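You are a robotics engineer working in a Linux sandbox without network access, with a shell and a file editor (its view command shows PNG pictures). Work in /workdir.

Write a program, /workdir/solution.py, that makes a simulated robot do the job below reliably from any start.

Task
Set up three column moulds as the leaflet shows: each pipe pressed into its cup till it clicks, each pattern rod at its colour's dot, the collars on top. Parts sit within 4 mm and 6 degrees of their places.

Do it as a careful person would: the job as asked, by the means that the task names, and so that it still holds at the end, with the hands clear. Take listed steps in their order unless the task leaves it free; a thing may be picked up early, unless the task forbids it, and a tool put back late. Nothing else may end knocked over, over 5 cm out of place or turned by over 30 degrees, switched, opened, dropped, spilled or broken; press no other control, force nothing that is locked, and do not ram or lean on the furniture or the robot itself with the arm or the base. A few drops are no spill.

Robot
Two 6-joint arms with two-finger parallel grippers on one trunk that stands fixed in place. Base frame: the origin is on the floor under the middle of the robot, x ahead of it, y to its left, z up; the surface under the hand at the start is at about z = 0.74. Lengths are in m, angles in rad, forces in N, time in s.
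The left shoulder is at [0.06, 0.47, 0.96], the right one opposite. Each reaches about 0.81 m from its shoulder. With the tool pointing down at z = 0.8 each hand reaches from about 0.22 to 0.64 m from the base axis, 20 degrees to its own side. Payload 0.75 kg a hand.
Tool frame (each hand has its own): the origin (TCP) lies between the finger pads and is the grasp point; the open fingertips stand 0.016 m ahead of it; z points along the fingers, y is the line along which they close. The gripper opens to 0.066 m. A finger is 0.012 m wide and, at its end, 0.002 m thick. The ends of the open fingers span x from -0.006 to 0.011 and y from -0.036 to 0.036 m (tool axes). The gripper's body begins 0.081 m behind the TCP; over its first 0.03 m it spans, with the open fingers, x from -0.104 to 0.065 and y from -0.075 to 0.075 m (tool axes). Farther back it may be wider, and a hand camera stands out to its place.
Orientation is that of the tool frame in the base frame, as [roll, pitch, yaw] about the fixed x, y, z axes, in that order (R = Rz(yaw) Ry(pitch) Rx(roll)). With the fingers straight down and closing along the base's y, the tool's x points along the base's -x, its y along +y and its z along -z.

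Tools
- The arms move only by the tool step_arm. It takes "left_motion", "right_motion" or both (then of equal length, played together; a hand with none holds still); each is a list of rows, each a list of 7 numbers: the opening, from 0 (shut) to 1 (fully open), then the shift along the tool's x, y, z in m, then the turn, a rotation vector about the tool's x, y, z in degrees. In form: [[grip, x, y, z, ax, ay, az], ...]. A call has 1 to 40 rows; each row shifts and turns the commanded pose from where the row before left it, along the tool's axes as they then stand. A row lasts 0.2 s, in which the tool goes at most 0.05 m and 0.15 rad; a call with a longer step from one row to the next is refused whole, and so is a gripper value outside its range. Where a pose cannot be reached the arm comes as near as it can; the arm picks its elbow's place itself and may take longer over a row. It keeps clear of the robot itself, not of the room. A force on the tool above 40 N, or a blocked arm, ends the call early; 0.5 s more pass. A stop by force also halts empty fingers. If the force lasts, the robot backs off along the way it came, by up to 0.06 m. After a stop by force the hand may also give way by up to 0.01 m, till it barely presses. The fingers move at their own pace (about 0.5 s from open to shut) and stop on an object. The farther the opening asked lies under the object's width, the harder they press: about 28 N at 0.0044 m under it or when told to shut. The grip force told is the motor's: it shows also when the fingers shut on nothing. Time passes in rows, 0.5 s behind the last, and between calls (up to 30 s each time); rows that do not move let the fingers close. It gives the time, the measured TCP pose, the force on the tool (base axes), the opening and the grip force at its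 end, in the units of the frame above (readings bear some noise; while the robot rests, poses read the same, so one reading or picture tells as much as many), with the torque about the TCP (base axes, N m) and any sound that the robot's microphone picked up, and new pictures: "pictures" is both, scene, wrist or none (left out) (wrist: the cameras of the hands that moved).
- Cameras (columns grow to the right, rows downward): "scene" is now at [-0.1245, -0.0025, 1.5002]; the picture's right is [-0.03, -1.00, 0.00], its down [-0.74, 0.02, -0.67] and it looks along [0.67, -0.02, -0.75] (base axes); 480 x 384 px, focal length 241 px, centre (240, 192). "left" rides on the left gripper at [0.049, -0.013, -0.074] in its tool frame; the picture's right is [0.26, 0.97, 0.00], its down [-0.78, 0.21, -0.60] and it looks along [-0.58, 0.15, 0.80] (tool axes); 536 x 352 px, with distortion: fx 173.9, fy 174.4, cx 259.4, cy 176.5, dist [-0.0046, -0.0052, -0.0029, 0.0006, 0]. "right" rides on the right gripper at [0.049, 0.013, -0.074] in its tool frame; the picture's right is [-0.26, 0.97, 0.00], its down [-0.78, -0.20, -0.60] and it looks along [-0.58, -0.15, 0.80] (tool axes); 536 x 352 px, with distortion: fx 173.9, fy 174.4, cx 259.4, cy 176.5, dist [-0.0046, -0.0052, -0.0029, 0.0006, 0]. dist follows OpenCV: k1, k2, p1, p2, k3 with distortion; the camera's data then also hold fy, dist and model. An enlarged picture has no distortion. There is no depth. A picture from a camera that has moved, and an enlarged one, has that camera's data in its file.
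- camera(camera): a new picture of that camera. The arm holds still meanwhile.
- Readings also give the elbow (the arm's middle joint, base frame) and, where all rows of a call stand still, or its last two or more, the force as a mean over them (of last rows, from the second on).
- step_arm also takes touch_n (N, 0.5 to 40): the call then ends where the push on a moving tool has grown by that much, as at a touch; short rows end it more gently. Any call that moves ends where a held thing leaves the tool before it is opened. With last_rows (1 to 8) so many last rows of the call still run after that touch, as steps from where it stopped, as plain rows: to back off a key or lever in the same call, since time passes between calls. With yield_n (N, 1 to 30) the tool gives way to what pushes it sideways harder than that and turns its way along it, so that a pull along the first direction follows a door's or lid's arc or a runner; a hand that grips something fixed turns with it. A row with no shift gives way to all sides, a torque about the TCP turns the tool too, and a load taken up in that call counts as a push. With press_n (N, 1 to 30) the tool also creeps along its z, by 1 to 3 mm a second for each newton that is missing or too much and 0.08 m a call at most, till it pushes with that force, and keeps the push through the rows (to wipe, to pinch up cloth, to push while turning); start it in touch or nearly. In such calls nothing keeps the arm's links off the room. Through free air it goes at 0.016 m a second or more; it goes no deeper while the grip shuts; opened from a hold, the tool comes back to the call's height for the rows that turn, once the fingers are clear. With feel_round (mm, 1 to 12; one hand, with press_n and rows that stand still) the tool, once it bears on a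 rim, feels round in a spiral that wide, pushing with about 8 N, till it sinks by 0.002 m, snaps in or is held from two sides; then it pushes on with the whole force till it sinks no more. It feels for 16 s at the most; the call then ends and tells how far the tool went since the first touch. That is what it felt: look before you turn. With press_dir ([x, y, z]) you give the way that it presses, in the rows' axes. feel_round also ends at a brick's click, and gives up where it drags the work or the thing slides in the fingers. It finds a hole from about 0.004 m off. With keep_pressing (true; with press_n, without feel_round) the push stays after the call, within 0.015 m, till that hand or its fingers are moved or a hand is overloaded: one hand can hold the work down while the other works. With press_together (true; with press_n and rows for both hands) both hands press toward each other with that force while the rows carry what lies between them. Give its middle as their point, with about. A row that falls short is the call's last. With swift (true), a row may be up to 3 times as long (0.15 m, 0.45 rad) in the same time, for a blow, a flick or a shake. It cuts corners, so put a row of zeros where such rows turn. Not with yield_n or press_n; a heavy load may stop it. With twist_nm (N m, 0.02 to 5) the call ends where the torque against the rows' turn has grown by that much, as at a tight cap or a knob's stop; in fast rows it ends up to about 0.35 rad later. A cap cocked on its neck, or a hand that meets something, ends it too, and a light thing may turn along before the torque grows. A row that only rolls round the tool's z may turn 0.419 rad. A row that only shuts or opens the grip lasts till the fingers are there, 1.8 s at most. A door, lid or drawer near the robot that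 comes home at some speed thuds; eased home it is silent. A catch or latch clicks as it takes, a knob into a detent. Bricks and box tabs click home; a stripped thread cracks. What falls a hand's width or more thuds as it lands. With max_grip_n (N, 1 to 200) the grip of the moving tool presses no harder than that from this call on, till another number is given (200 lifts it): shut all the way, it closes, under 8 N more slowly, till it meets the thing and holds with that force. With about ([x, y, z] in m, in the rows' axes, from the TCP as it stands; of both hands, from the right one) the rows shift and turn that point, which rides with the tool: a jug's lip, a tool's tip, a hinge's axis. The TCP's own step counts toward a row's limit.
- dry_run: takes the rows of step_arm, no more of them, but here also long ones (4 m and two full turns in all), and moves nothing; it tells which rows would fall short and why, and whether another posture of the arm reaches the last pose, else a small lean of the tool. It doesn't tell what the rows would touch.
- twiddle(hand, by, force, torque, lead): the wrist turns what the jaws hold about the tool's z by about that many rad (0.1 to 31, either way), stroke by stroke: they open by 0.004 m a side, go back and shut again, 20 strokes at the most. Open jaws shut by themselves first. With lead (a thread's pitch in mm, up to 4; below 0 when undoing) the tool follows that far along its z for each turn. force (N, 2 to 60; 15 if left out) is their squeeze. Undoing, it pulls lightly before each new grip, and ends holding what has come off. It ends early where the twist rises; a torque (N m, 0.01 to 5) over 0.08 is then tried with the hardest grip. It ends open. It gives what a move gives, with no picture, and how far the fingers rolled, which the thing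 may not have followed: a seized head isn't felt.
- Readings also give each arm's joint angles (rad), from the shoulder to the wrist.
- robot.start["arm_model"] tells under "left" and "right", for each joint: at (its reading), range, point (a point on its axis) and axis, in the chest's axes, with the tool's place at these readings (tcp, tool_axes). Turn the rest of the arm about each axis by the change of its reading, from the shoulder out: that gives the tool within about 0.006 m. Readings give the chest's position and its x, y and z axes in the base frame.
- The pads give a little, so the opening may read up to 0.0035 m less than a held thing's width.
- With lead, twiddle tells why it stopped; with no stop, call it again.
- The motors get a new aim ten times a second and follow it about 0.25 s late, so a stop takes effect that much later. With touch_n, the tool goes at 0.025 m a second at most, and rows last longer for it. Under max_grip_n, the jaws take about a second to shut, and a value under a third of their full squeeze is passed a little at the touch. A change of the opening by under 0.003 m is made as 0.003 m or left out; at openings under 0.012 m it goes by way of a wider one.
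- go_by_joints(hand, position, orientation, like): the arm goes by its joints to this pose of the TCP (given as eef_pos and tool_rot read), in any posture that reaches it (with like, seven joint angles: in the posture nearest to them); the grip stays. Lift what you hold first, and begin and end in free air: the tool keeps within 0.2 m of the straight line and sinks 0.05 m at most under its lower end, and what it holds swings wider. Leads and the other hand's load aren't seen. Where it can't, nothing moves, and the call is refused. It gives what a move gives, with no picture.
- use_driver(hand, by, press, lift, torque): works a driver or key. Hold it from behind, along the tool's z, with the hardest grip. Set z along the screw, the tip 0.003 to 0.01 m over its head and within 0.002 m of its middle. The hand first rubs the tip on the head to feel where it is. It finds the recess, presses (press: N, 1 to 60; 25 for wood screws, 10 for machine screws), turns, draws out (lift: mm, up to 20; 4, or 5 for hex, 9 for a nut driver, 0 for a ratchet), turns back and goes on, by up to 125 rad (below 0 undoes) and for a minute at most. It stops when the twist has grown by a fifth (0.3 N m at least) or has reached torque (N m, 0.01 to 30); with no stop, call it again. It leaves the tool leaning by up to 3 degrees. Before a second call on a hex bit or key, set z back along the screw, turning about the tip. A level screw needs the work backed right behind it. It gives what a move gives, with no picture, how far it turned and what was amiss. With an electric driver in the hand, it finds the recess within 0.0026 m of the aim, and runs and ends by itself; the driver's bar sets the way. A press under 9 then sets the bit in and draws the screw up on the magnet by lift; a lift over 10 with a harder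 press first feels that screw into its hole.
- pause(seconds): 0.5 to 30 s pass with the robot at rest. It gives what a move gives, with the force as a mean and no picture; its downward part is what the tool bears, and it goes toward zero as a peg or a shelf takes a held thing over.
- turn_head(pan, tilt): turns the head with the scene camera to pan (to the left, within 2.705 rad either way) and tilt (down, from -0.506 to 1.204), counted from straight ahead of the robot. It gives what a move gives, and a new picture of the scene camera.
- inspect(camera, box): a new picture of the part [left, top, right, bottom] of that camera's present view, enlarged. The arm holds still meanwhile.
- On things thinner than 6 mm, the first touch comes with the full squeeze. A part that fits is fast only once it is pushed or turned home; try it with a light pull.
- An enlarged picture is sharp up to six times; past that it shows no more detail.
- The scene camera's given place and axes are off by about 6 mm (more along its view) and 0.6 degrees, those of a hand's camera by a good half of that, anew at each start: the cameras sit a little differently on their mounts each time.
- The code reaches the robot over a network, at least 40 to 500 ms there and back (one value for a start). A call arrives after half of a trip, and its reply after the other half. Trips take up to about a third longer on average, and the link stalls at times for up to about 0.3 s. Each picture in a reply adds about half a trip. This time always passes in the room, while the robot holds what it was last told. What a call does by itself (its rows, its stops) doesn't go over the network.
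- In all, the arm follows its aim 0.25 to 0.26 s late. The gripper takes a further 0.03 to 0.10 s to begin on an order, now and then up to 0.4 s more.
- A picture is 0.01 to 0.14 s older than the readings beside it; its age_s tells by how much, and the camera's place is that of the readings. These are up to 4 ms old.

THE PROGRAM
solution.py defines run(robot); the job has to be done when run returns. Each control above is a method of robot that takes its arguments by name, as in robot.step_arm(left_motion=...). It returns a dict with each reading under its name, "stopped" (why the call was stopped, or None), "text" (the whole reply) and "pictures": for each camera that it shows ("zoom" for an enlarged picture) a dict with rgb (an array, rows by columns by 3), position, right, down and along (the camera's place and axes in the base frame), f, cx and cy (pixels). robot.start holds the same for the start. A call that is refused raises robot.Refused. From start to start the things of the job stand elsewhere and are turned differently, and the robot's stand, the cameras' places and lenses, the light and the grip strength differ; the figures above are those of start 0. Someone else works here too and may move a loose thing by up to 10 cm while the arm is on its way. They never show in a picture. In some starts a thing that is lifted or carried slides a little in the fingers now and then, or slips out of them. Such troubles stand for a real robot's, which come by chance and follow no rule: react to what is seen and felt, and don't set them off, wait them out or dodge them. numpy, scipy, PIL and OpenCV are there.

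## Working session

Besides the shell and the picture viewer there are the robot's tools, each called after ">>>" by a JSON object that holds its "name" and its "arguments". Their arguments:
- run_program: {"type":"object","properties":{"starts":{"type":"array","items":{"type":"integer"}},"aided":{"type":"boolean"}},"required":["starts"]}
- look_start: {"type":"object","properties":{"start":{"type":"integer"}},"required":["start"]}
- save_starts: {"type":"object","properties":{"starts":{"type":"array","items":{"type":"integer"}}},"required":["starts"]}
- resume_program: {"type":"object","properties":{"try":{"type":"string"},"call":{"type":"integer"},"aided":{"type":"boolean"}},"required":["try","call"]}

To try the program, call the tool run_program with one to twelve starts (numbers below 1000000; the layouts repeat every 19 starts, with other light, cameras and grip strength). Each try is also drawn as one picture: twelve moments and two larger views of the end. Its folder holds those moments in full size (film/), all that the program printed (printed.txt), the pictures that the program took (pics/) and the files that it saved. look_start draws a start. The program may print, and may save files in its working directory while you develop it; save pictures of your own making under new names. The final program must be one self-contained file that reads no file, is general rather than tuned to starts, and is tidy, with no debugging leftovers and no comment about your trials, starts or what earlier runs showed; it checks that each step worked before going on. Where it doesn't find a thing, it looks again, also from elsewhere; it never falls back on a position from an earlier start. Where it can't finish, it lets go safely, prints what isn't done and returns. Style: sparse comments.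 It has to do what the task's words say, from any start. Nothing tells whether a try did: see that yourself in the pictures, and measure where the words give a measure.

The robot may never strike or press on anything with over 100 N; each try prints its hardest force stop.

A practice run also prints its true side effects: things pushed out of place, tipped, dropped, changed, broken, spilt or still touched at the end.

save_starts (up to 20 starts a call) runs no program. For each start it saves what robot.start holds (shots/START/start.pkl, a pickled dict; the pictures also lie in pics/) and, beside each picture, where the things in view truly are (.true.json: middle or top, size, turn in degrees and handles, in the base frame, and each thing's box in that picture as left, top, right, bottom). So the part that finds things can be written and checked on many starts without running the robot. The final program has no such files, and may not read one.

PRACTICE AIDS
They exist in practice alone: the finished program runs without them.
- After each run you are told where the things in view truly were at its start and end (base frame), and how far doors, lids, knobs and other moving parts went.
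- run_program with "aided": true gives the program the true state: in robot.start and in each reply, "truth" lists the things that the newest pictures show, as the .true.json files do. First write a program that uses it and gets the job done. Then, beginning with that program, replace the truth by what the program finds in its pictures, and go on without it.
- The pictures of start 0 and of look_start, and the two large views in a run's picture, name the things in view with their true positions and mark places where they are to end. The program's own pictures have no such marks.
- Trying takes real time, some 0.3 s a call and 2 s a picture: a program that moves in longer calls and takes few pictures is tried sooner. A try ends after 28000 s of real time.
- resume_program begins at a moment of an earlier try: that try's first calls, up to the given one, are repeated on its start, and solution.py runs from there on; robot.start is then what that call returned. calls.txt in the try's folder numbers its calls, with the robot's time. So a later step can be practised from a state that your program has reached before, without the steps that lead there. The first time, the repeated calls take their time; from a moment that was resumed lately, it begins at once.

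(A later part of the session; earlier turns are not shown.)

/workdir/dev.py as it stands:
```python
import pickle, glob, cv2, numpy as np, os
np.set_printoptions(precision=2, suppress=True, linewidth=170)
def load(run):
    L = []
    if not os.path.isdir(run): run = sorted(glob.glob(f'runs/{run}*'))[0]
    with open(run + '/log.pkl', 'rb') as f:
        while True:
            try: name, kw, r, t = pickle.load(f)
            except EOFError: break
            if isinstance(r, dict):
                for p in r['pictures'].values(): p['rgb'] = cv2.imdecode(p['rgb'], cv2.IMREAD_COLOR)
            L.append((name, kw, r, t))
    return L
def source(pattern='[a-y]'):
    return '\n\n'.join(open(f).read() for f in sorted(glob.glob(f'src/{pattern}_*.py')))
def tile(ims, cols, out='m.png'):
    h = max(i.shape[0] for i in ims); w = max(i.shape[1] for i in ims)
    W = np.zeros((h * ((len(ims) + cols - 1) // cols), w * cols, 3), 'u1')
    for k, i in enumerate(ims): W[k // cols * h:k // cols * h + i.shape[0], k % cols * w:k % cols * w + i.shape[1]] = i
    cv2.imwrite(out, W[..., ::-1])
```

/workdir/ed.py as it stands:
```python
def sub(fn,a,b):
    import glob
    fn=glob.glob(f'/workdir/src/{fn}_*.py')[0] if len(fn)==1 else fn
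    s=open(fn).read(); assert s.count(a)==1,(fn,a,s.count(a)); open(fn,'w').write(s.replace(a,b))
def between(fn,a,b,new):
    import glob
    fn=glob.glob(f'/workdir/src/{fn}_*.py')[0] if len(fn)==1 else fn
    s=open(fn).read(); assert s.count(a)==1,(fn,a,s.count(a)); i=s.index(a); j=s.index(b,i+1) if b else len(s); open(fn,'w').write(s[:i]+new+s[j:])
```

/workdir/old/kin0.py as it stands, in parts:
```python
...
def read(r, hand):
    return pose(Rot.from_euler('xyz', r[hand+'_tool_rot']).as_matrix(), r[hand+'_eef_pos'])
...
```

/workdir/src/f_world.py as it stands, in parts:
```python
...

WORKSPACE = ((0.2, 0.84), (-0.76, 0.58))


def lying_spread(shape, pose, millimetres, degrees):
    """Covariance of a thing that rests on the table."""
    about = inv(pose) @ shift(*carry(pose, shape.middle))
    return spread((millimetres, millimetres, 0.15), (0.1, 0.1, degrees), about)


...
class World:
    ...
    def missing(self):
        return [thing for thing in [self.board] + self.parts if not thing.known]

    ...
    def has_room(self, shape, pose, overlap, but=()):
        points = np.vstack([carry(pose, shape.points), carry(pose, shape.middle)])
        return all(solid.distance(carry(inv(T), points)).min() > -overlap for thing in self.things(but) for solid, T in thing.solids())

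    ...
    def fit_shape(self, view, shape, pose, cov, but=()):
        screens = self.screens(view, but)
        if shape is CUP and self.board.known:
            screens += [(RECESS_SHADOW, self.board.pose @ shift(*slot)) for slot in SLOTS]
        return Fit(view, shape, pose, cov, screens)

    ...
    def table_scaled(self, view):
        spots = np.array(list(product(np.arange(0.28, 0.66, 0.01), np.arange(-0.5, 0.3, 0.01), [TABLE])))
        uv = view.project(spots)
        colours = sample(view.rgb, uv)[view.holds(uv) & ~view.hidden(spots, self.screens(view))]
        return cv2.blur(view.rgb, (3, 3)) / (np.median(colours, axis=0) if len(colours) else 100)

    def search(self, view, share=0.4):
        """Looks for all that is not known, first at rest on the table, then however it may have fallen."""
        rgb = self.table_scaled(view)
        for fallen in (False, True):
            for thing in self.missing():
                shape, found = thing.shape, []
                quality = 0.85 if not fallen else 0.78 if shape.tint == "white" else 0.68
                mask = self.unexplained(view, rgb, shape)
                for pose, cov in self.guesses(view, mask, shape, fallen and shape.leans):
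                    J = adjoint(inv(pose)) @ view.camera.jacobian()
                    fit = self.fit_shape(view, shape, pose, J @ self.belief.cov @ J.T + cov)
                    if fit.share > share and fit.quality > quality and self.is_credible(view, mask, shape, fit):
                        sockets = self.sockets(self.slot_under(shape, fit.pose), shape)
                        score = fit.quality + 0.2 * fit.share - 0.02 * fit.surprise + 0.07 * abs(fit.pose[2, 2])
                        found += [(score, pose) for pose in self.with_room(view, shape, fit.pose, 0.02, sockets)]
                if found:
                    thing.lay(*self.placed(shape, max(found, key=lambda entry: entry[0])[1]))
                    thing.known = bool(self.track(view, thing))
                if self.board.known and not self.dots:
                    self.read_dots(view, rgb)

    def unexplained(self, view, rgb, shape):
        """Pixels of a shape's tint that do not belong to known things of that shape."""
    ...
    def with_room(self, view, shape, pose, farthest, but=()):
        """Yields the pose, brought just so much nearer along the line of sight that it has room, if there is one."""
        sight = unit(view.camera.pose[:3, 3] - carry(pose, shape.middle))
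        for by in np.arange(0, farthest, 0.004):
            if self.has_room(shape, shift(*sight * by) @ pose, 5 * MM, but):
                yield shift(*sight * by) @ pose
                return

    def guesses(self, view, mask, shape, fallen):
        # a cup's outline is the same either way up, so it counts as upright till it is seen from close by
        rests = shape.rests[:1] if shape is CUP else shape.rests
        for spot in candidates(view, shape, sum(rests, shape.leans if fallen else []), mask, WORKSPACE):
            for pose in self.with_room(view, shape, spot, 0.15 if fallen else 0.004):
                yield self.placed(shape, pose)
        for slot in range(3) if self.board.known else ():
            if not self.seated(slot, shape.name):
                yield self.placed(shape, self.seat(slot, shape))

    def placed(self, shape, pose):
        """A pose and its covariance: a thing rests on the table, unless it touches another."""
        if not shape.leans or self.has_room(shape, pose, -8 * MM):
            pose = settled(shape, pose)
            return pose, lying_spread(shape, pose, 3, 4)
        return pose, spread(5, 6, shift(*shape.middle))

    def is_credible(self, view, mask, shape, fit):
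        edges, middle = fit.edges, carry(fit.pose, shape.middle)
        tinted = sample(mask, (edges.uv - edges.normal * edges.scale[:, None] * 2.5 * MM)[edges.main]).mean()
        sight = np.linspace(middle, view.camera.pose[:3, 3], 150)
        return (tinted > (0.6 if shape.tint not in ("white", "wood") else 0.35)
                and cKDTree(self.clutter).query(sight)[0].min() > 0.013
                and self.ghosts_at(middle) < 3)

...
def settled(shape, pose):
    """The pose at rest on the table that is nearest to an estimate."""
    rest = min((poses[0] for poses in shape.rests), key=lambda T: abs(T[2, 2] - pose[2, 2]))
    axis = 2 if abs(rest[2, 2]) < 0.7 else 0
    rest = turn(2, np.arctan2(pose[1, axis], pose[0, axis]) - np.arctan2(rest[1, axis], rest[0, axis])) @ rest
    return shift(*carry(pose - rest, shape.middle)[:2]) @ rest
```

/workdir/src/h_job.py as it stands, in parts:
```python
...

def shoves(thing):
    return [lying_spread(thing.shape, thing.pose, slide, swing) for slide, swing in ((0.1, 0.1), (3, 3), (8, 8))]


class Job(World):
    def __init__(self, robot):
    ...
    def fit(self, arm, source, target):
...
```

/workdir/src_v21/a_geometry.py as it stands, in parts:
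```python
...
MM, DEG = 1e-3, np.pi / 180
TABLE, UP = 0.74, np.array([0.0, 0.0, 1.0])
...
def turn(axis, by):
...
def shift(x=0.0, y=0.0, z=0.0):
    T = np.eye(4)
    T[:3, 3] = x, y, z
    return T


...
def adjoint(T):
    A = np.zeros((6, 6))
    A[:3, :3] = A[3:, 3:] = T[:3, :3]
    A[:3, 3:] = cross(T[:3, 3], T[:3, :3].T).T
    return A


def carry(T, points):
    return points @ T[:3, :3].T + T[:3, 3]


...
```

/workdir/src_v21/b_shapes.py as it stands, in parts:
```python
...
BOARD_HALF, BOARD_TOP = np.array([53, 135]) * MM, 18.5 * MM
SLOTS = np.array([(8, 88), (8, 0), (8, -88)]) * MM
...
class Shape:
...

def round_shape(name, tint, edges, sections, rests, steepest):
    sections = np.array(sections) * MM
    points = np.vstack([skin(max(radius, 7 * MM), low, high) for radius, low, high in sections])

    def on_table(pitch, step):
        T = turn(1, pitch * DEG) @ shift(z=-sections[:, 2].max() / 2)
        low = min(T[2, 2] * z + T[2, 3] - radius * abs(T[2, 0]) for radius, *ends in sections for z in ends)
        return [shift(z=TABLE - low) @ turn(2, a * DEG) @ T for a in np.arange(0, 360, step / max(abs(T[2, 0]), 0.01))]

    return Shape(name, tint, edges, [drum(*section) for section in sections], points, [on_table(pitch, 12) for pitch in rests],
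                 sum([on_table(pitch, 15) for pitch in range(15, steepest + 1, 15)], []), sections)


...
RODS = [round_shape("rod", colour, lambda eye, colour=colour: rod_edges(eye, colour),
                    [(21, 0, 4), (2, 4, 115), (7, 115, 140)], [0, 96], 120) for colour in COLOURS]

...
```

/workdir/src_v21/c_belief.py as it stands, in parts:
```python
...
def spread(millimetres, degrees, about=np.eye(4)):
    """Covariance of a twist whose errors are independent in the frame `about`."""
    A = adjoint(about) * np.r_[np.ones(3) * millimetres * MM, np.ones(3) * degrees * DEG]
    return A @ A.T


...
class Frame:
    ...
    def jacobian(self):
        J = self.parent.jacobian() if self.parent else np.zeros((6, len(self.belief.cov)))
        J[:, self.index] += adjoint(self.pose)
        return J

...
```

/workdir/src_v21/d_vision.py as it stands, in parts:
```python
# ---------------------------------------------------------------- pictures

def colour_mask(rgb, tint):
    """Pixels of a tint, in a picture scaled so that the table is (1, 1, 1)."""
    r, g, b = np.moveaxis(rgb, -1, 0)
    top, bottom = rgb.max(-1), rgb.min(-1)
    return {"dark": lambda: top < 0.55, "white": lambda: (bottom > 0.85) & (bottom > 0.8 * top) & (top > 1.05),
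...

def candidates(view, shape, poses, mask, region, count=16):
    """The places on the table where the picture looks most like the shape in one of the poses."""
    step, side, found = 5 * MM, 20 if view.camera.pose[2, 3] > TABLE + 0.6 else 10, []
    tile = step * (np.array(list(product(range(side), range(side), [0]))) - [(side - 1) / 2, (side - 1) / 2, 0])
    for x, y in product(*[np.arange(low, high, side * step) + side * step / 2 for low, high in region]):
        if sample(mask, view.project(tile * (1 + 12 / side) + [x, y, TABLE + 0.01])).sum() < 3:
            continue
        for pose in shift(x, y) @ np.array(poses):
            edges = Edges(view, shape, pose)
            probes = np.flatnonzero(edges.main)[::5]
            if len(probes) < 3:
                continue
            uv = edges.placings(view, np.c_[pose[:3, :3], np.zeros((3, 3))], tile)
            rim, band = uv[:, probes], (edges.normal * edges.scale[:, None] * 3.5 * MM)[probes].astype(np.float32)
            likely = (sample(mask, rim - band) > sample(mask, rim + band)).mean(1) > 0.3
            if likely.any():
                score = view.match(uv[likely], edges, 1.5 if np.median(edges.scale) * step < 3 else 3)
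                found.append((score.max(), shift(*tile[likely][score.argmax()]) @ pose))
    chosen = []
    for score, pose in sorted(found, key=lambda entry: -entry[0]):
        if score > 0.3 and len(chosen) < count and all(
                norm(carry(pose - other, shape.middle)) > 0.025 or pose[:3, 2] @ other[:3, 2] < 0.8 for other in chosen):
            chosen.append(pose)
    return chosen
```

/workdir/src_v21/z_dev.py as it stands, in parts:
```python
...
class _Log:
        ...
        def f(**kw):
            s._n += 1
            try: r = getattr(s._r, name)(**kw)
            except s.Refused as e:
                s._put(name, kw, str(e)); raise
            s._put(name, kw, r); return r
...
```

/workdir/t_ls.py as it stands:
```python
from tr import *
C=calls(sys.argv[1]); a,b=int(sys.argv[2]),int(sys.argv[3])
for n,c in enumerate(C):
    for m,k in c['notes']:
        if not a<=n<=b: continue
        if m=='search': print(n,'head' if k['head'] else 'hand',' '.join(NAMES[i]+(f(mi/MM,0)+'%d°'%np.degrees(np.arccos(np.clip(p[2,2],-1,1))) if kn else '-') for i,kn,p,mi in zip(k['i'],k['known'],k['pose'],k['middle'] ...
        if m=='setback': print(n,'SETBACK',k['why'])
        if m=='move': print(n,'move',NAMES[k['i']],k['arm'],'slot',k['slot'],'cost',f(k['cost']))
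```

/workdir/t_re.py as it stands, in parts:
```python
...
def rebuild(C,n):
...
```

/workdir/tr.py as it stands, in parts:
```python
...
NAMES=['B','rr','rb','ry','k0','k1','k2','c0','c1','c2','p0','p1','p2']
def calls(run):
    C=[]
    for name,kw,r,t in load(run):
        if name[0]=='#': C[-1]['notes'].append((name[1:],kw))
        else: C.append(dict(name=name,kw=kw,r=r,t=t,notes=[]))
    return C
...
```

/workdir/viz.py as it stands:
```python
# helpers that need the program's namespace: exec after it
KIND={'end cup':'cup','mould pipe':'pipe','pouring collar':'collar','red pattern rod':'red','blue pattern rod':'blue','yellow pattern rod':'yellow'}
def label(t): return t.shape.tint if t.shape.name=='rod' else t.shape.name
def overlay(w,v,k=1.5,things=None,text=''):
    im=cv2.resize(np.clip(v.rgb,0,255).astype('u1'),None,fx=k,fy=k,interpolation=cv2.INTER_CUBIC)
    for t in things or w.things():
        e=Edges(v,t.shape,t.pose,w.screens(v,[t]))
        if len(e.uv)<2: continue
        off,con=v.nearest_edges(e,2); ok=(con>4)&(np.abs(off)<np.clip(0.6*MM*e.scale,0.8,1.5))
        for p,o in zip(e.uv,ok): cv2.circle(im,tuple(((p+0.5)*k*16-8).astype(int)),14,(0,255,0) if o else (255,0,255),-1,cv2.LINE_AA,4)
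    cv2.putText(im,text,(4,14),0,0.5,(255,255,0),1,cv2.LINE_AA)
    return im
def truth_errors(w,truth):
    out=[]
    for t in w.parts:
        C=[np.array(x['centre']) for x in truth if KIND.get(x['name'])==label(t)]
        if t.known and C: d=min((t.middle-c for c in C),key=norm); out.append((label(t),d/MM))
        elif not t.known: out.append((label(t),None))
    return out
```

View /workdir/m.png

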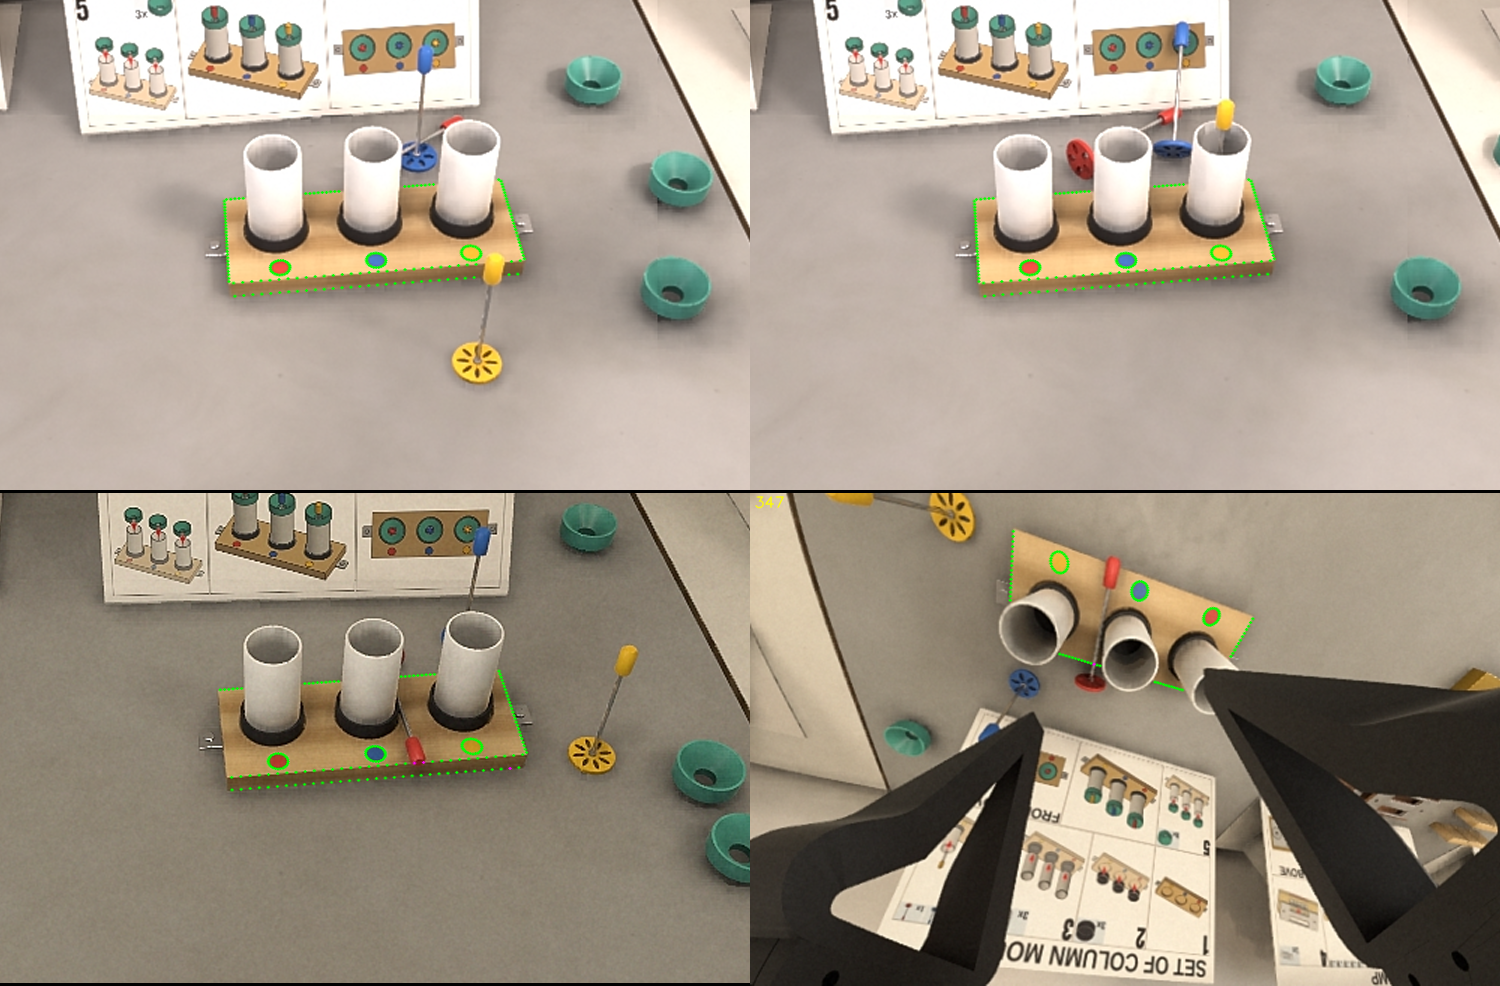

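```bash
cd /workdir && export OMP_NUM_THREADS=1 && python3 - <<'E'
from ed import *
sub('b',"""                 sum([on_table(pitch, 15) for pitch in range(15, steepest + 1, 15)], []), sections)""",
"""                 sum([on_table(pitch, step) for pitch in np.arange(step, steepest + 1, step)], []), sections)""")
sub('b',"def round_shape(name, tint, edges, sections, rests, steepest):","def round_shape(name, tint, edges, sections, rests, steepest, step=15):")
sub('b',"""    def on_table(pitch, step):""","""    def on_table(pitch, apart):""")
sub('b',"np.arange(0, 360, step / max(","np.arange(0, 360, apart / max(")
sub('b',"[0, 96], 120) for colour","[0, 96], 120, 7.5) for colour")
between('f',"    def placed(self, shape, pose):","    def is_credible",'''    def placed(self, shape, pose):
        """A pose and its covariance: a thing rests on the table or on the board, unless it touches another."""
        rest = settled(shape, pose)
        if shape.leans and not self.has_room(shape, pose, -8 * MM):
            rest = shift(z=BOARD_TOP) @ rest
            if not self.is_on_board(shape, pose) or np.abs(pose - rest)[2, 2:].max() > 4 * MM:
                return pose, spread(5, 6, shift(*shape.middle))
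        return rest, lying_spread(shape, rest, 3, 4)

    def is_on_board(self, shape, pose):
        middle = carry(inv(self.board.pose) @ pose, shape.middle)[:2]
        return (np.abs(middle) < BOARD_HALF).all() and norm(SLOTS - middle, axis=1).min() > 0.015

''')
sub('f',"""        for spot in candidates(view, shape, sum(rests, shape.leans if fallen else []), mask, WORKSPACE):
            for pose in self.with_room(view, shape, spot, 0.15 if fallen else 0.004):
                yield self.placed(shape, pose)
""","""        for spot in candidates(view, shape, sum(rests, shape.leans if fallen else []), mask, WORKSPACE):
            sight = view.camera.pose[:3, 3] - carry(spot, shape.middle)
            raised = shift(*sight / sight[2] * BOARD_TOP) @ spot
            if self.board.known and self.is_on_board(shape, raised) and self.has_room(shape, raised, 5 * MM):
                spot = raised
            for pose in self.with_room(view, shape, spot, 0.15 if fallen else 0.004):
                yield self.placed(shape, pose)
""")
sub('f',"""                and cKDTree(self.clutter).query(sight)[0].min() > 0.013
""","""                and (cKDTree(self.clutter).query(sight)[0].min() > 0.013 or fit.quality * fit.share > 0.95)
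""")
sub('h',"""def shoves(thing):
    return [""","""def shoves(thing):
    \"\"\"Covariances of a part that was nudged, from hardly to far; a propped one may also lean otherwise.\"\"\"
    if abs(carry(thing.pose - settled(thing.shape, thing.pose), thing.shape.middle)[2]) > 1 * MM:
        return [spread(slide, swing, shift(*thing.shape.middle)) for slide, swing in ((0.1, 0.1), (2, 4), (5, 12))]
    return [""")
E
python3 t_re.py 022_start26:126,131,140 022_start27:522 022_start30:347,449 | cut -c1-420; ls -la m.png
```

```text
022_start26 126 t0 [('cup', True)] | c(-21 -63 29) 0° q0.96 s0.68 !0.9 ok
022_start26 131 t0 [('cup', True)] | c(-23 -63 30) 0° q0.97 s1.00 !0.8 ok
022_start26 140 t0 [('cup', True)] | c(-22 -63 30) 0° q0.90 s0.76 !0.6 ok
022_start27 522 t5 [('blue', False), ('collar', True)] | c(76 -424 13) 179° q0.97 s1.00 !0.7 ok
022_start30 347 t3 [('red', False)] | 
022_start30 449 t7 [('red', False)] | 
-rw-r--r-- 1 agent agent 2686635 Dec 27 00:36 m.png
```

```bash
cd /workdir && export OMP_NUM_THREADS=1 && cat > t_dbg.py <<'E'
from t_re import *
C=calls(sys.argv[1]); w,v,k=rebuild(C,int(sys.argv[2])); t=w.missing()[int(sys.argv[3]) if len(sys.argv)>3 else 0]; shape=t.shape
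rgb=w.table_scaled(v); mask=w.unexplained(v,rgb,shape); print('mask px',mask.sum())
B=inv(w.board.pose)
def d(p): return '%s %d° az%d'%(f(carry(B@p,shape.middle)/MM,0),np.degrees(np.arccos(np.clip(p[2,2],-1,1))),np.degrees(np.arctan2(p[1,2],p[0,2])))
for spot in candidates(v,shape,sum(shape.rests,shape.leans),mask,WORKSPACE): print('cand',d(spot),[d(p) for p in w.with_room(v,shape,spot,0.15)])
for pose,cov in w.guesses(v,mask,shape,True):
    J=adjoint(inv(pose))@v.camera.jacobian(); fit=w.fit_shape(v,shape,pose,J@w.belief.cov@J.T+cov)
    print(d(pose),'q%.2f s%.2f'%(fit.quality,fit.share),d(fit.pose) if fit.share else '',fit.share and w.is_credible(v,mask,shape,fit))
im=v.rgb.astype('u1').copy(); im[mask>0]=(0,255,0); tile([cv2.resize(im,None,fx=2,fy=2)],1)
E
python3 t_dbg.py 022_start30 347
```

```text
mask px 497.0
cand (-48 -31 71) 7° az-130 ['(-48 -31 87) 7° az-130']
cand (57 -25 72) 22° az176 ['(57 -25 72) 22° az176']
cand (-43 19 20) 90° az-97 ['(-44 16 36) 90° az-97']
cand (-48 -56 72) 22° az97 ['(-48 -55 88) 22° az97']
cand (-48 19 59) 52° az85 ['(-49 15 74) 52° az85']
cand (117 -0 68) 37° az36 ['(117 -0 68) 37° az36']
cand (132 -35 33) 112° az162 ['(132 -35 33) 112° az162']
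cand (37 10 68) 37° az-88 ['(-4 -10 179) 37° az-88']
cand (53 -66 68) 37° az110 ['(46 -64 82) 37° az110']
cand (-23 -36 70) 29° az-180 ['(-37 -36 173) 29° az-180']
cand (-18 9 24) 105° az-127 ['(-24 3 67) 105° az-127']
cand (132 -35 64) 45° az-9 ['(132 -35 64) 45° az-9']
cand (132 -15 33) 112° az-157 ['(132 -15 33) 112° az-157']
cand (78 -50 64) 45° az148 ['(78 -50 64) 45° az148']
cand (37 -46 72) 14° az115 ['(-2 -42 177) 14° az115']
cand (42 -70 16) 97° az37 ['(9 -59 118) 97° az37']
(-48 -31 90) 7° az-130 q0.30 s0.59 (-47 -32 89) 10° az-143 False
(49 -26 90) 22° az176 q0.37 s1.00 (54 -27 86) 28° az179 True
(-44 16 39) 90° az-97 q0.32 s0.88 (-51 16 32) 83° az-89 False
(-48 -55 91) 22° az97 q0.34 s0.91 (-44 -56 91) 17° az109 False
(-49 15 77) 52° az85 q0.29 s1.00 (-50 12 82) 51° az87 False
(117 -0 69) 0° az0 q0.11 s1.00 (110 -4 69) 0° az31 False
(132 -35 14) 96° az162 q0.13 s0.80 (136 -33 15) 96° az160 False
(-4 -10 179) 37° az-88 q0.20 s0.85 (-6 -6 178) 34° az-91 False
(45 -64 86) 37° az110 q0.56 s0.70 (39 -61 94) 35° az115 True
(-37 -36 173) 29° az-180 q0.26 s0.83 (-33 -31 170) 27° az179 False
(-24 3 67) 105° az-127 q0.13 s0.80 (-15 8 69) 104° az-128 False
(132 -35 69) 0° az0 q0.09 s1.00 (137 -37 72) 0° az170 False
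(132 -15 14) 96° az-157 q0.36 s1.00 (137 -9 19) 96° az-150 False
(78 -50 64) 45° az148 q0.38 s1.00 (74 -47 58) 42° az142 False
(-2 -42 177) 14° az115 q0.25 s0.85 (-4 -41 171) 11° az113 False
(9 -59 118) 97° az37 q0.39 s0.93 (-4 -67 132) 100° az39 False
(8 88 86) 0° az-143 q0.00 s0.00  0
(8 0 86) 0° az-143 q0.28 s0.52 (-12 16 85) 9° az-163 False
(8 -88 86) 0° az-143 q0.30 s0.55 (-12 -103 89) 15° az147 False
```

```bash
cd /workdir && export OMP_NUM_THREADS=1 && python3 - <<'E'
from ed import *
sub('b',"""                 sum([on_table(pitch, step) for pitch in np.arange(step, steepest + 1, step)], []), sections)""",
"""                 sum([on_table(pitch, 15) for pitch in range(15, steepest + 1, 15)], []), sections)""")
sub('b',"def round_shape(name, tint, edges, sections, rests, steepest, step=15):","def round_shape(name, tint, edges, sections, rests, steepest=0):")
sub('b',"[0, 96], 120, 7.5) for colour","[0, 96]) for colour")
s=open('src/d_vision.py').read()
s+='''

def fallen_rods(view, mask):
    """Poses of a rod whose disc, which touches the table, and whose knob are two patches of its colour."""
    _, _, stats, centres = cv2.connectedComponentsWithStats(mask.astype(np.uint8))
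    eye, poses = view.camera.pose[:3, 3], []
    rays = [view.camera.pose[:3, :3] @ [*(centres[i] - view.centre) / view.focal, 1]
            for i in 1 + np.argsort(-stats[1:, 4])[:10] if stats[i, 4] > 15]
    for pair, pitch in product(permutations(rays, 2), np.arange(5, 111, 5) * DEG):
        heights = TABLE + 21 * MM * np.sin(pitch) + np.array([2, 127]) * MM * np.cos(pitch)
        disc, knob = [eye + ray * (height - eye[2]) / ray[2] for ray, height in zip(pair, heights)]
        if abs(norm(knob - disc) - 0.125) < 0.006 and all(low < at < high for at, (low, high) in zip(disc, WORKSPACE)):
            poses.append(shift(*disc) @ turn(2, np.arctan2(*(knob - disc)[1::-1])) @ turn(1, pitch) @ shift(z=-2 * MM))
    return poses
'''
open('src/d_vision.py','w').write(s)
sub('f',"""WORKSPACE = ((0.2, 0.84), (-0.76, 0.58))


""","")
sub('d',"""# ---------------------------------------------------------------- pictures

""","""# ---------------------------------------------------------------- pictures

WORKSPACE = ((0.2, 0.84), (-0.76, 0.58))


""")
sub('d',"def candidates(view, shape, poses, mask, region, count=16):","def candidates(view, shape, poses, mask, count=16):")
sub('d',"for low, high in region]","for low, high in WORKSPACE]")
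sub('f',"""        for spot in candidates(view, shape, sum(rests, shape.leans if fallen else []), mask, WORKSPACE):
""","""        spots = candidates(view, shape, sum(rests, shape.leans if fallen else []), mask)
        for spot in spots + (fallen_rods(view, mask) if fallen and shape in RODS else []):
""")
sub('f',"self.guesses(view, mask, shape, fallen and shape.leans)","self.guesses(view, mask, shape, fallen and thing is not self.board)")
sub('f',"""        rest = settled(shape, pose)
        if shape.leans and not self.has_room(shape, pose, -8 * MM):
""","""        rest, points = settled(shape, pose), carry(pose, shape.points)
        touches = not self.has_room(shape, pose, -8 * MM) or cKDTree(self.clutter).query(points)[0].min() < 0.015
        if touches and shape.name != "board":
""")
E
sed -i 's/,mask,WORKSPACE): print/,mask)+fallen_rods(v,mask): print/' t_dbg.py
python3 t_dbg.py 022_start30 347 | tail -22;  python3 t_re.py 022_start27:450,522,428 022_start30:347,449,365 | cut -c1-420; ls -la m.png
```

```text
(-46 14 79) 50° az88 q0.29 s1.00 (-50 12 83) 51° az87 False
(-44 30 39) 90° az86 q0.39 s1.00 (-51 33 45) 101° az85 False
(-44 29 33) 95° az86 q0.38 s1.00 (-51 33 45) 101° az85 False
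(9 -31 56) 75° az-177 q0.97 s1.00 (10 -31 25) 86° az-177 True
(7 -31 51) 80° az-177 q0.96 s1.00 (11 -31 24) 86° az-177 True
(7 -31 45) 85° az-177 q0.96 s1.00 (11 -31 24) 86° az-177 True
(7 -31 39) 90° az-177 q0.97 s1.00 (11 -31 24) 86° az-177 True
(7 -31 33) 95° az-177 q0.97 s1.00 (11 -31 23) 86° az-177 True
(7 -31 31) 100° az-177 q0.98 s1.00 (11 -30 23) 86° az-177 True
(6 -31 37) 105° az-177 q0.75 s0.61 (10 -31 20) 94° az-177 True
(-45 20 62) 70° az-94 q0.36 s0.82 (-42 25 62) 68° az-98 False
(-45 18 56) 75° az-94 q0.28 s0.94 (-52 13 52) 73° az-89 False
(-45 17 51) 80° az-94 q0.28 s0.90 (-52 14 46) 75° az-89 False
(-45 16 45) 85° az-93 q0.30 s0.89 (-52 14 42) 77° az-90 False
(-44 16 39) 90° az-93 q0.30 s0.88 (-52 16 34) 81° az-90 False
(-44 17 33) 95° az-93 q0.33 s0.88 (-51 17 29) 84° az-90 False
(-44 16 36) 100° az-93 q0.34 s0.88 (-52 17 28) 86° az-90 False
(-45 15 41) 105° az-92 q0.38 s0.89 (-52 18 26) 88° az-90 False
(-45 15 46) 110° az-92 q0.26 s0.89 (-52 9 41) 118° az-90 False
(8 88 86) 0° az-143 q0.00 s0.00  0
(8 0 86) 0° az-143 q0.28 s0.52 (-12 16 85) 9° az-163 False
(8 -88 86) 0° az-143 q0.30 s0.55 (-12 -103 89) 15° az147 False
022_start27 450 t2 [('red', True), ('blue', True)] | r(136 -29 13) 95° q0.92 s0.88 !1.2 ok | r(165 -80 48) 62° q0.90 s0.84 !0.5 ok | r(164 -79 49) 62° q0.90 s0.84 !0.7 ok
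022_start27 522 t2 [('blue', True), ('collar', True)] | c(82 -429 6) 176° q0.99 s1.00 !0.9 ok | r(165 -80 48) 62° q0.90 s0.84 !0.5 ok | r(164 -79 50) 62° q0.90 s0.84 !0.6 ok
022_start27 428 t0 [('red', True)] | r(119 -66 13) 101° q0.96 s0.50 !1.6 ok | r(142 -49 9) 95° q0.96 s0.50 !2.1 ok
022_start30 347 t1 [('red', True)] | r(11 -30 23) 86° q0.98 s1.00 !2.6 ok | r(11 -31 24) 86° q0.97 s1.00 !2.6 ok | r(11 -31 23) 86° q0.97 s1.00 !2.1 ok | r(10 -31 25) 86° q0.97 s1.00 !5.5 ok | r(11 -31 24) 86° q0.96 s1.00 !4.4 ok
022_start30 449 t3 [('red', False)] | 
022_start30 365 t1 [('red', True)] | r(5 -53 55) 72° q0.69 s0.49 !1.6 ok
-rw-r--r-- 1 agent agent 2822769 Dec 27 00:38 m.png
```

View /workdir/m.png

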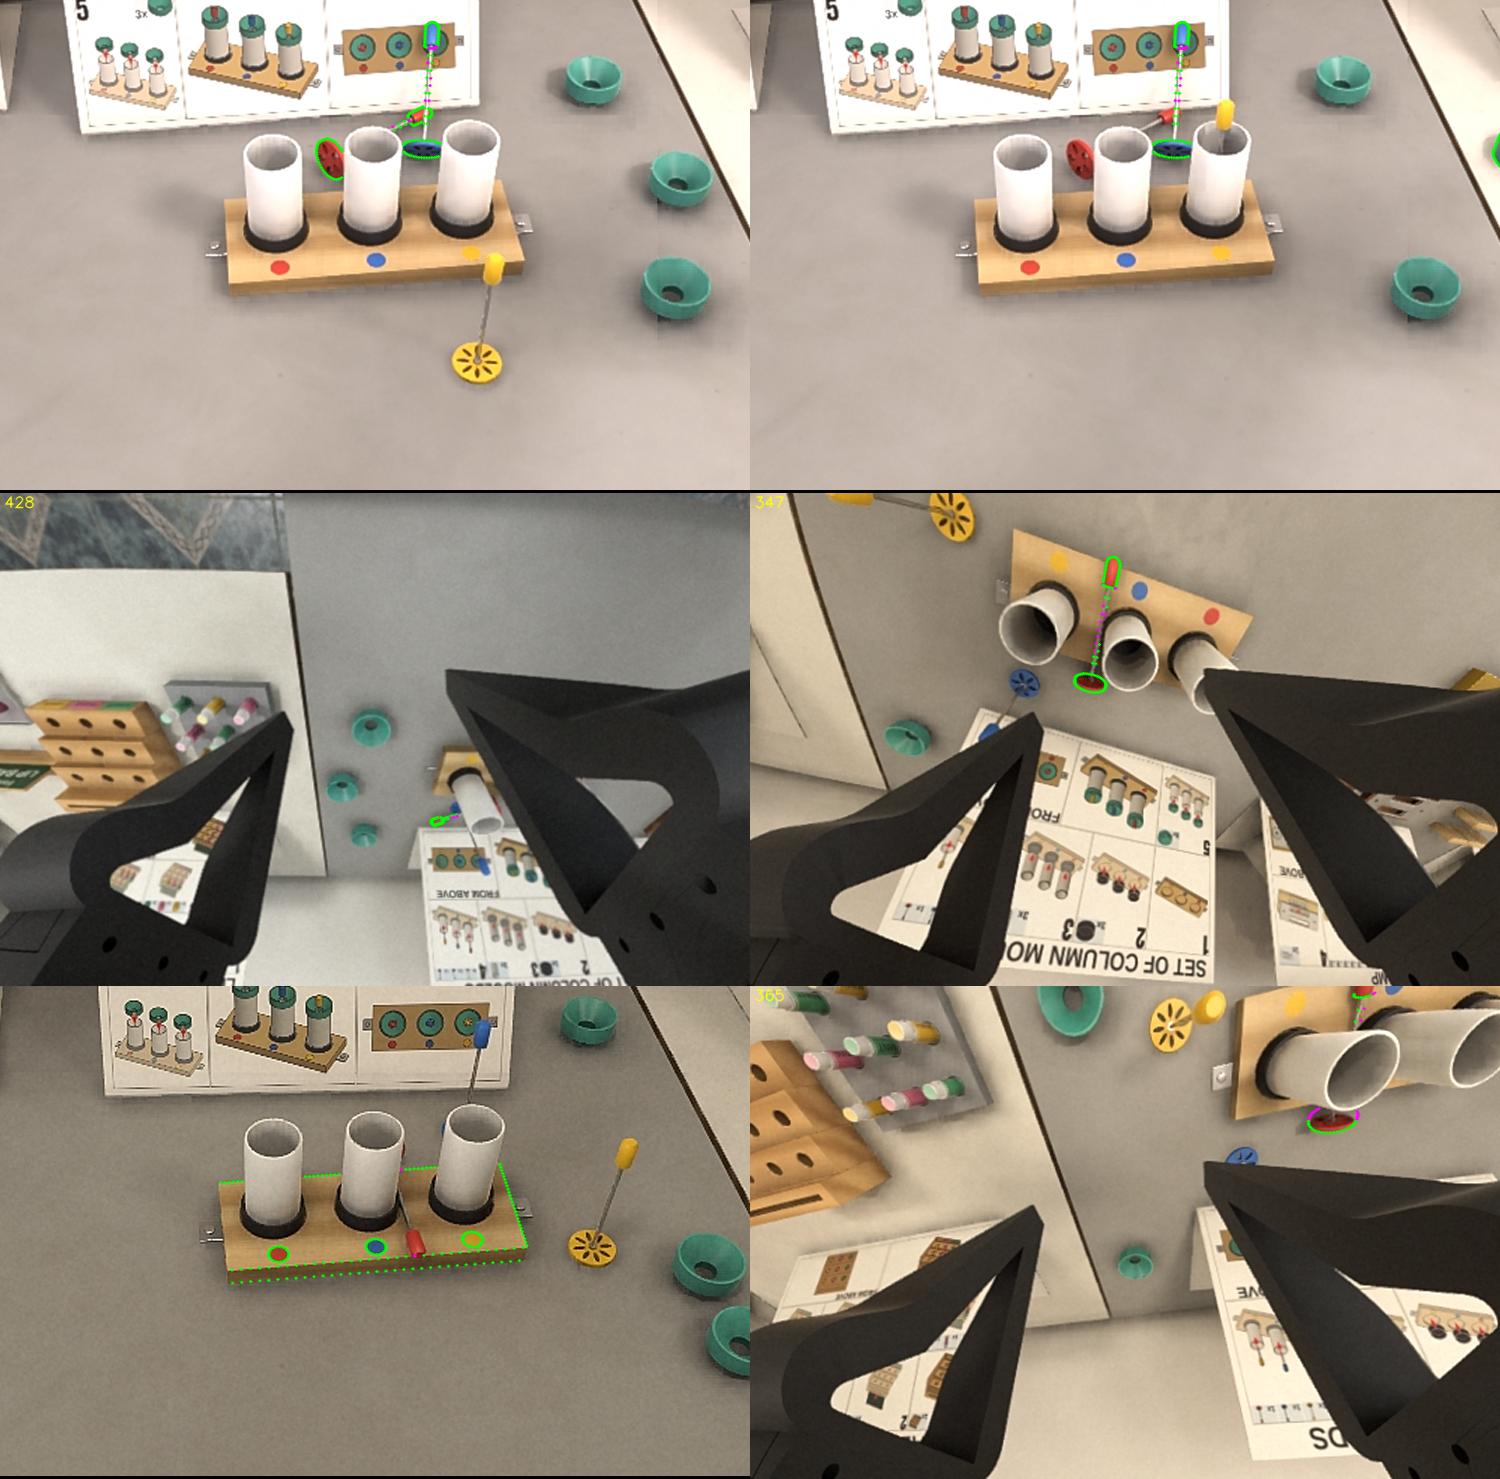

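```bash
cd /workdir && export OMP_NUM_THREADS=1 && python3 - <<'E'
from ed import *
between('f',"    def placed(self, shape, pose):","    def is_on_board",'''    def placed(self, shape, pose):
        """A pose and its covariance: a thing rests on the table or on the board, unless something props it."""
        rest = shift(z=BOARD_TOP * self.is_on_board(shape, pose)) @ settled(shape, pose)
        if np.abs(pose - rest)[2, 2:].max() > 4 * MM and (
                not self.has_room(shape, pose, -8 * MM) or cKDTree(self.clutter).query(carry(pose, shape.points))[0].min() < 0.015):
            return pose, spread(5, 6, shift(*shape.middle))
        return rest, lying_spread(shape, rest, 3, 4)

''')
sub('f',"if self.board.known and self.is_on_board(shape, raised) and","if self.is_on_board(shape, raised) and")
sub('f',"self.guesses(view, mask, shape, fallen and thing is not self.board)","self.guesses(view, mask, shape, fallen)")
E
cat t_survey.py | head -30; cat > t_all.py <<'E'
"""repeat all logged searches that had a drop before; compare with what was found live"""
from t_re import *
for run in sys.argv[1:]:
    C=calls(run)
    for n,c in enumerate(C):
        for m,k in c['notes']:
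            if m=='search' and n>25 and (k['head'] or any(k['known'])):
                try: w,v,k=rebuild(C,n)
                except Exception as e: print(run,n,'ERR',e); continue
                A=[w.board]+w.parts; w.search(v); out=[]
                def d(p,shape): return f(carry(p,shape.middle)/MM,0)+'%d°'%np.degrees(np.arccos(np.clip(p[2,2],-1,1)))
                for i,kn,p in zip(k['i'],k['known'],k['pose']):
                    t=A[i]; same=kn==t.known and (not kn or norm(carry(p-t.pose,t.shape.middle))<0.004 and abs(abs(p[:3,2]@t.pose[:3,2]))>0.99)
                    out.append(NAMES[i]+('=' if same else ' was %s now %s'%(d(p,t.shape) if kn else '-',d(t.pose,t.shape) if t.known else '-')))
                print(run[4:],n,'H' if k['head'] else 'h',' '.join(out),flush=True)
E
(python3 t_all.py 022_start26 022_start27 022_start28 022_start29 021_start21 > a1.txt 2>&1 &) ; timeout 560 python3 t_all.py 022_start30 022_start31 022_start32 022_start33 019_start23 019_start24 > a2.txt 2>&1; sleep 5; cat a1.txt a2.txt | grep -c . ; cat a1.txt a2.txt | grep -E "was|ERR|Error"
```

```text
from dev import *
import sys,time,types
exec(source('[a-g]')); exec(open('viz.py').read())
R=[f'runs/007_start{s}' for s in range(10)]+[f'runs/008_start{s}' for s in range(10,19)]
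def mosaic(P,f):
    lo=np.min([-np.array([p['cx'],p['cy']])*f/p['f'] for p in P],0); hi=np.max([(np.array([480,384])-[p['cx'],p['cy']])*f/p['f'] for p in P],0)
    size=tuple((hi-lo).astype(int)); out=np.zeros(size[::-1]+(3,),'u1')
    for p in P:
        k=f/p['f']; M=np.array([[k,0,(0.5-p['cx'])*k-lo[0]-0.5],[0,k,(0.5-p['cy'])*k-lo[1]-0.5]])
        cv2.warpAffine(p['rgb'],M,size,out,cv2.INTER_CUBIC,cv2.BORDER_TRANSPARENT)
    return dict(P[0],rgb=out,f=f,cx=-lo[0],cy=-lo[1])
def setup(s):
    L=[l for l in load(R[s]) if l[0]!='go_by_joints']
    w=World(types.SimpleNamespace(start=L[0][2]))
    for a in w.arms: a.take_readings(L[2][2])
    w.head.local=camera_pose(L[2][2]['pictures']['scene'])
    Z=[l[2]['pictures']['zoom'] for l in L[3:7]]
    return w,View(mosaic(Z,Z[2]['f']),w.eye),L
if __name__=='__main__':
  ims=[]
  for s in map(int,sys.argv[1:]):
    w,v,L=setup(s); t0=time.time(); w.search(v); truth=L[2][2]['truth']+L[0][2]['truth']
    E=truth_errors(w,truth); print(s,'f',int(v.focal[0]),'t%.1f'%(time.time()-t0),'board',w.board.pose[:2,3]/MM,'missing',[n for n,d in E if d is None],'max err %.1f'%max(norm(d) for n,d in E if d is not None),end=' | ')
    ims.append(overlay(w,v,1))
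    for l in L[7:9]:
        for a in w.arms:
            a.take_readings(l[2]); hv=View(l[2]['pictures'][a.name],a.camera); m=w.check_mount(hv,a)
            res=[w.track(hv,t) for t in w.things()]; print(int(m),''.join({True:'+',False:'X',None:'.'}[r] for r in res),end=' ')
            if len(sys.argv)==2: ims.append(overlay(w,hv,1.4))
    D=np.array([d for n,d in truth_errors(w,truth) if d is not None]); print('| mean',D.mean(0)[:2],'sd',D.std(0)[:2])
108
start26 126 H c0 was (481 -230 781)36° now (492 -234 769)0°
start26 131 h c0 was (489 -233 772)18° now (490 -234 770)0°
start26 136 h c0 was (491 -235 772)21° now (491 -233 770)0°
start26 147 H c0 was (482 -230 781)41° now (492 -234 769)0°
start26 157 H c0 was - now (492 -234 769)0°
start26 163 h c0 was (478 -241 786)80° now (478 -241 793)66°
start26 173 H c0 was (481 -230 781)37° now (492 -234 769)0°
start26 184 H c0 was - now (492 -234 769)0°
start26 190 h c0 was (478 -241 792)68° now -
start26 201 H c0 was - now (492 -234 769)0°
start26 212 h c0 was (473 -204 787)107° now (495 -240 769)0°
start26 223 H c0 was - now (492 -234 769)0°
start26 229 h c0 was (476 -248 784)95° now -
start26 240 H c0 was - now (492 -234 769)0°
start26 259 H c0 was - now (492 -234 769)0°
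start26 267 h c0 was (487 -245 782)23° now (488 -247 788)90°
start26 278 H c0 was - now (492 -234 769)0°
start26 289 h c0 was (475 -207 785)105° now (494 -239 769)0°
start26 309 H c0 was - now (492 -234 769)0° p1= p2=
start26 320 h c0 was (483 -221 775)26° now (495 -240 769)0°
start26 356 H c0 was (481 -230 783)42° now (492 -234 769)0°
start26 458 H rr was (561 -32 763)93° now (565 -32 758)94°
start26 468 H rr was (560 -32 763)93° now (568 -32 755)95°
start27 450 H rr= rb was - now (720 -198 789)62°
start27 522 H rb was - now (719 -198 790)62° k1 was - now (630 -543 754)179°
start27 578 H rb was - now (720 -199 789)62° k1 was - now (630 -543 754)179°
start28 444 H ry was (381 -138 751)95° now (378 -137 755)95°
start30 347 h rr was (420 -218 795)117° now (525 -212 767)86°
start30 365 h rr was (661 -209 755)95° now (521 -233 793)73°
start30 383 h rr was (661 -209 755)95° now (526 -212 764)87°
start30 402 h rr was (661 -209 755)95° now (526 -212 764)87°
start30 417 h rr was (419 -218 795)117° now (525 -213 767)86°
start30 432 h rr was (415 -218 778)105° now (525 -213 767)86°
start30 449 H rr was (497 -205 791)79° now -
start30 503 h rr was (525 -214 764)87° now (527 -212 773)96°
start31 103 H c1 was (478 -254 768)107° now -
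start31 106 h c1 was (483 -255 762)14° now (484 -255 762)27°
start23 340 H rb was (543 -56 762)87° now (534 -55 772)86°
start24 85 h c1 was (520 -112 781)0° now (514 -135 801)103°
start24 351 H rr was (610 -269 750)95° now (606 -267 755)96°
```

```bash
cd /workdir && export OMP_NUM_THREADS=1 && rm m.png; python3 t_re.py 019_start24:85 019_start23:340 022_start31:103 022_start26:163 | cut -c1-420; ls -la m.png;  python3 t_ls.py 019_start24 60 130; python3 t_ls.py 019_start23 335 380
```

```text
019_start24 85 t6 [('cup', True)] | c(7 -10 19) 3° q0.96 s0.51 !1.8 NO | c(7 -10 19) 3° q0.96 s0.51 !1.8 NO | c(7 -95 21) 6° q0.89 s0.59 !1.6 NO | c(7 -95 21) 6° q0.89 s0.59 !1.6 NO | c(19 78 60) 89° q0.75 s0.51 !1.0 NO
019_start23 340 t2 [('blue', True)] | r(4 -40 35) 86° q0.99 s0.79 !1.5 ok
022_start31 103 t5 [('cup', False)] | c(-84 -26 37) 45° q0.93 s1.00 !5.0 ok | c(184 650 22) 44° q0.79 s1.00 !2.7 NO | c(176 636 29) 44° q0.78 s1.00 !0.4 NO | c(-71 -33 19) 25° q0.76 s1.00 !3.9 ok | c(-78 -33 29) 89° q0.72 s1.00 !2.1 ok
022_start26 163 t10 [('cup', True)] | c(-36 -78 43) 90° q0.79 s0.42 !1.7 ok | c(-36 -70 52) 67° q0.78 s0.53 !2.1 ok | c(-36 -70 47) 89° q0.78 s0.46 !1.5 ok | c(-33 -73 51) 90° q0.70 s0.59 !1.7 ok
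-rw-r--r-- 1 agent agent 1823247 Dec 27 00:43 m.png
68 SETBACK test drop
77 head c1-
79 hand c1-
81 hand c1-
83 hand c1-
85 hand c1(520 -112 781)0°
85 move c1 right slot 1 cost (1.0 0.0)
108 move c2 right slot 2 cost (0.4 0.3)
340 head rb(543 -56 762)87°
340 move rr right slot None cost (0.0 0.0)
353 SETBACK test drop
362 head rr(443 -289 755)96°
362 move rr right slot None cost (1.2 0.3)
```

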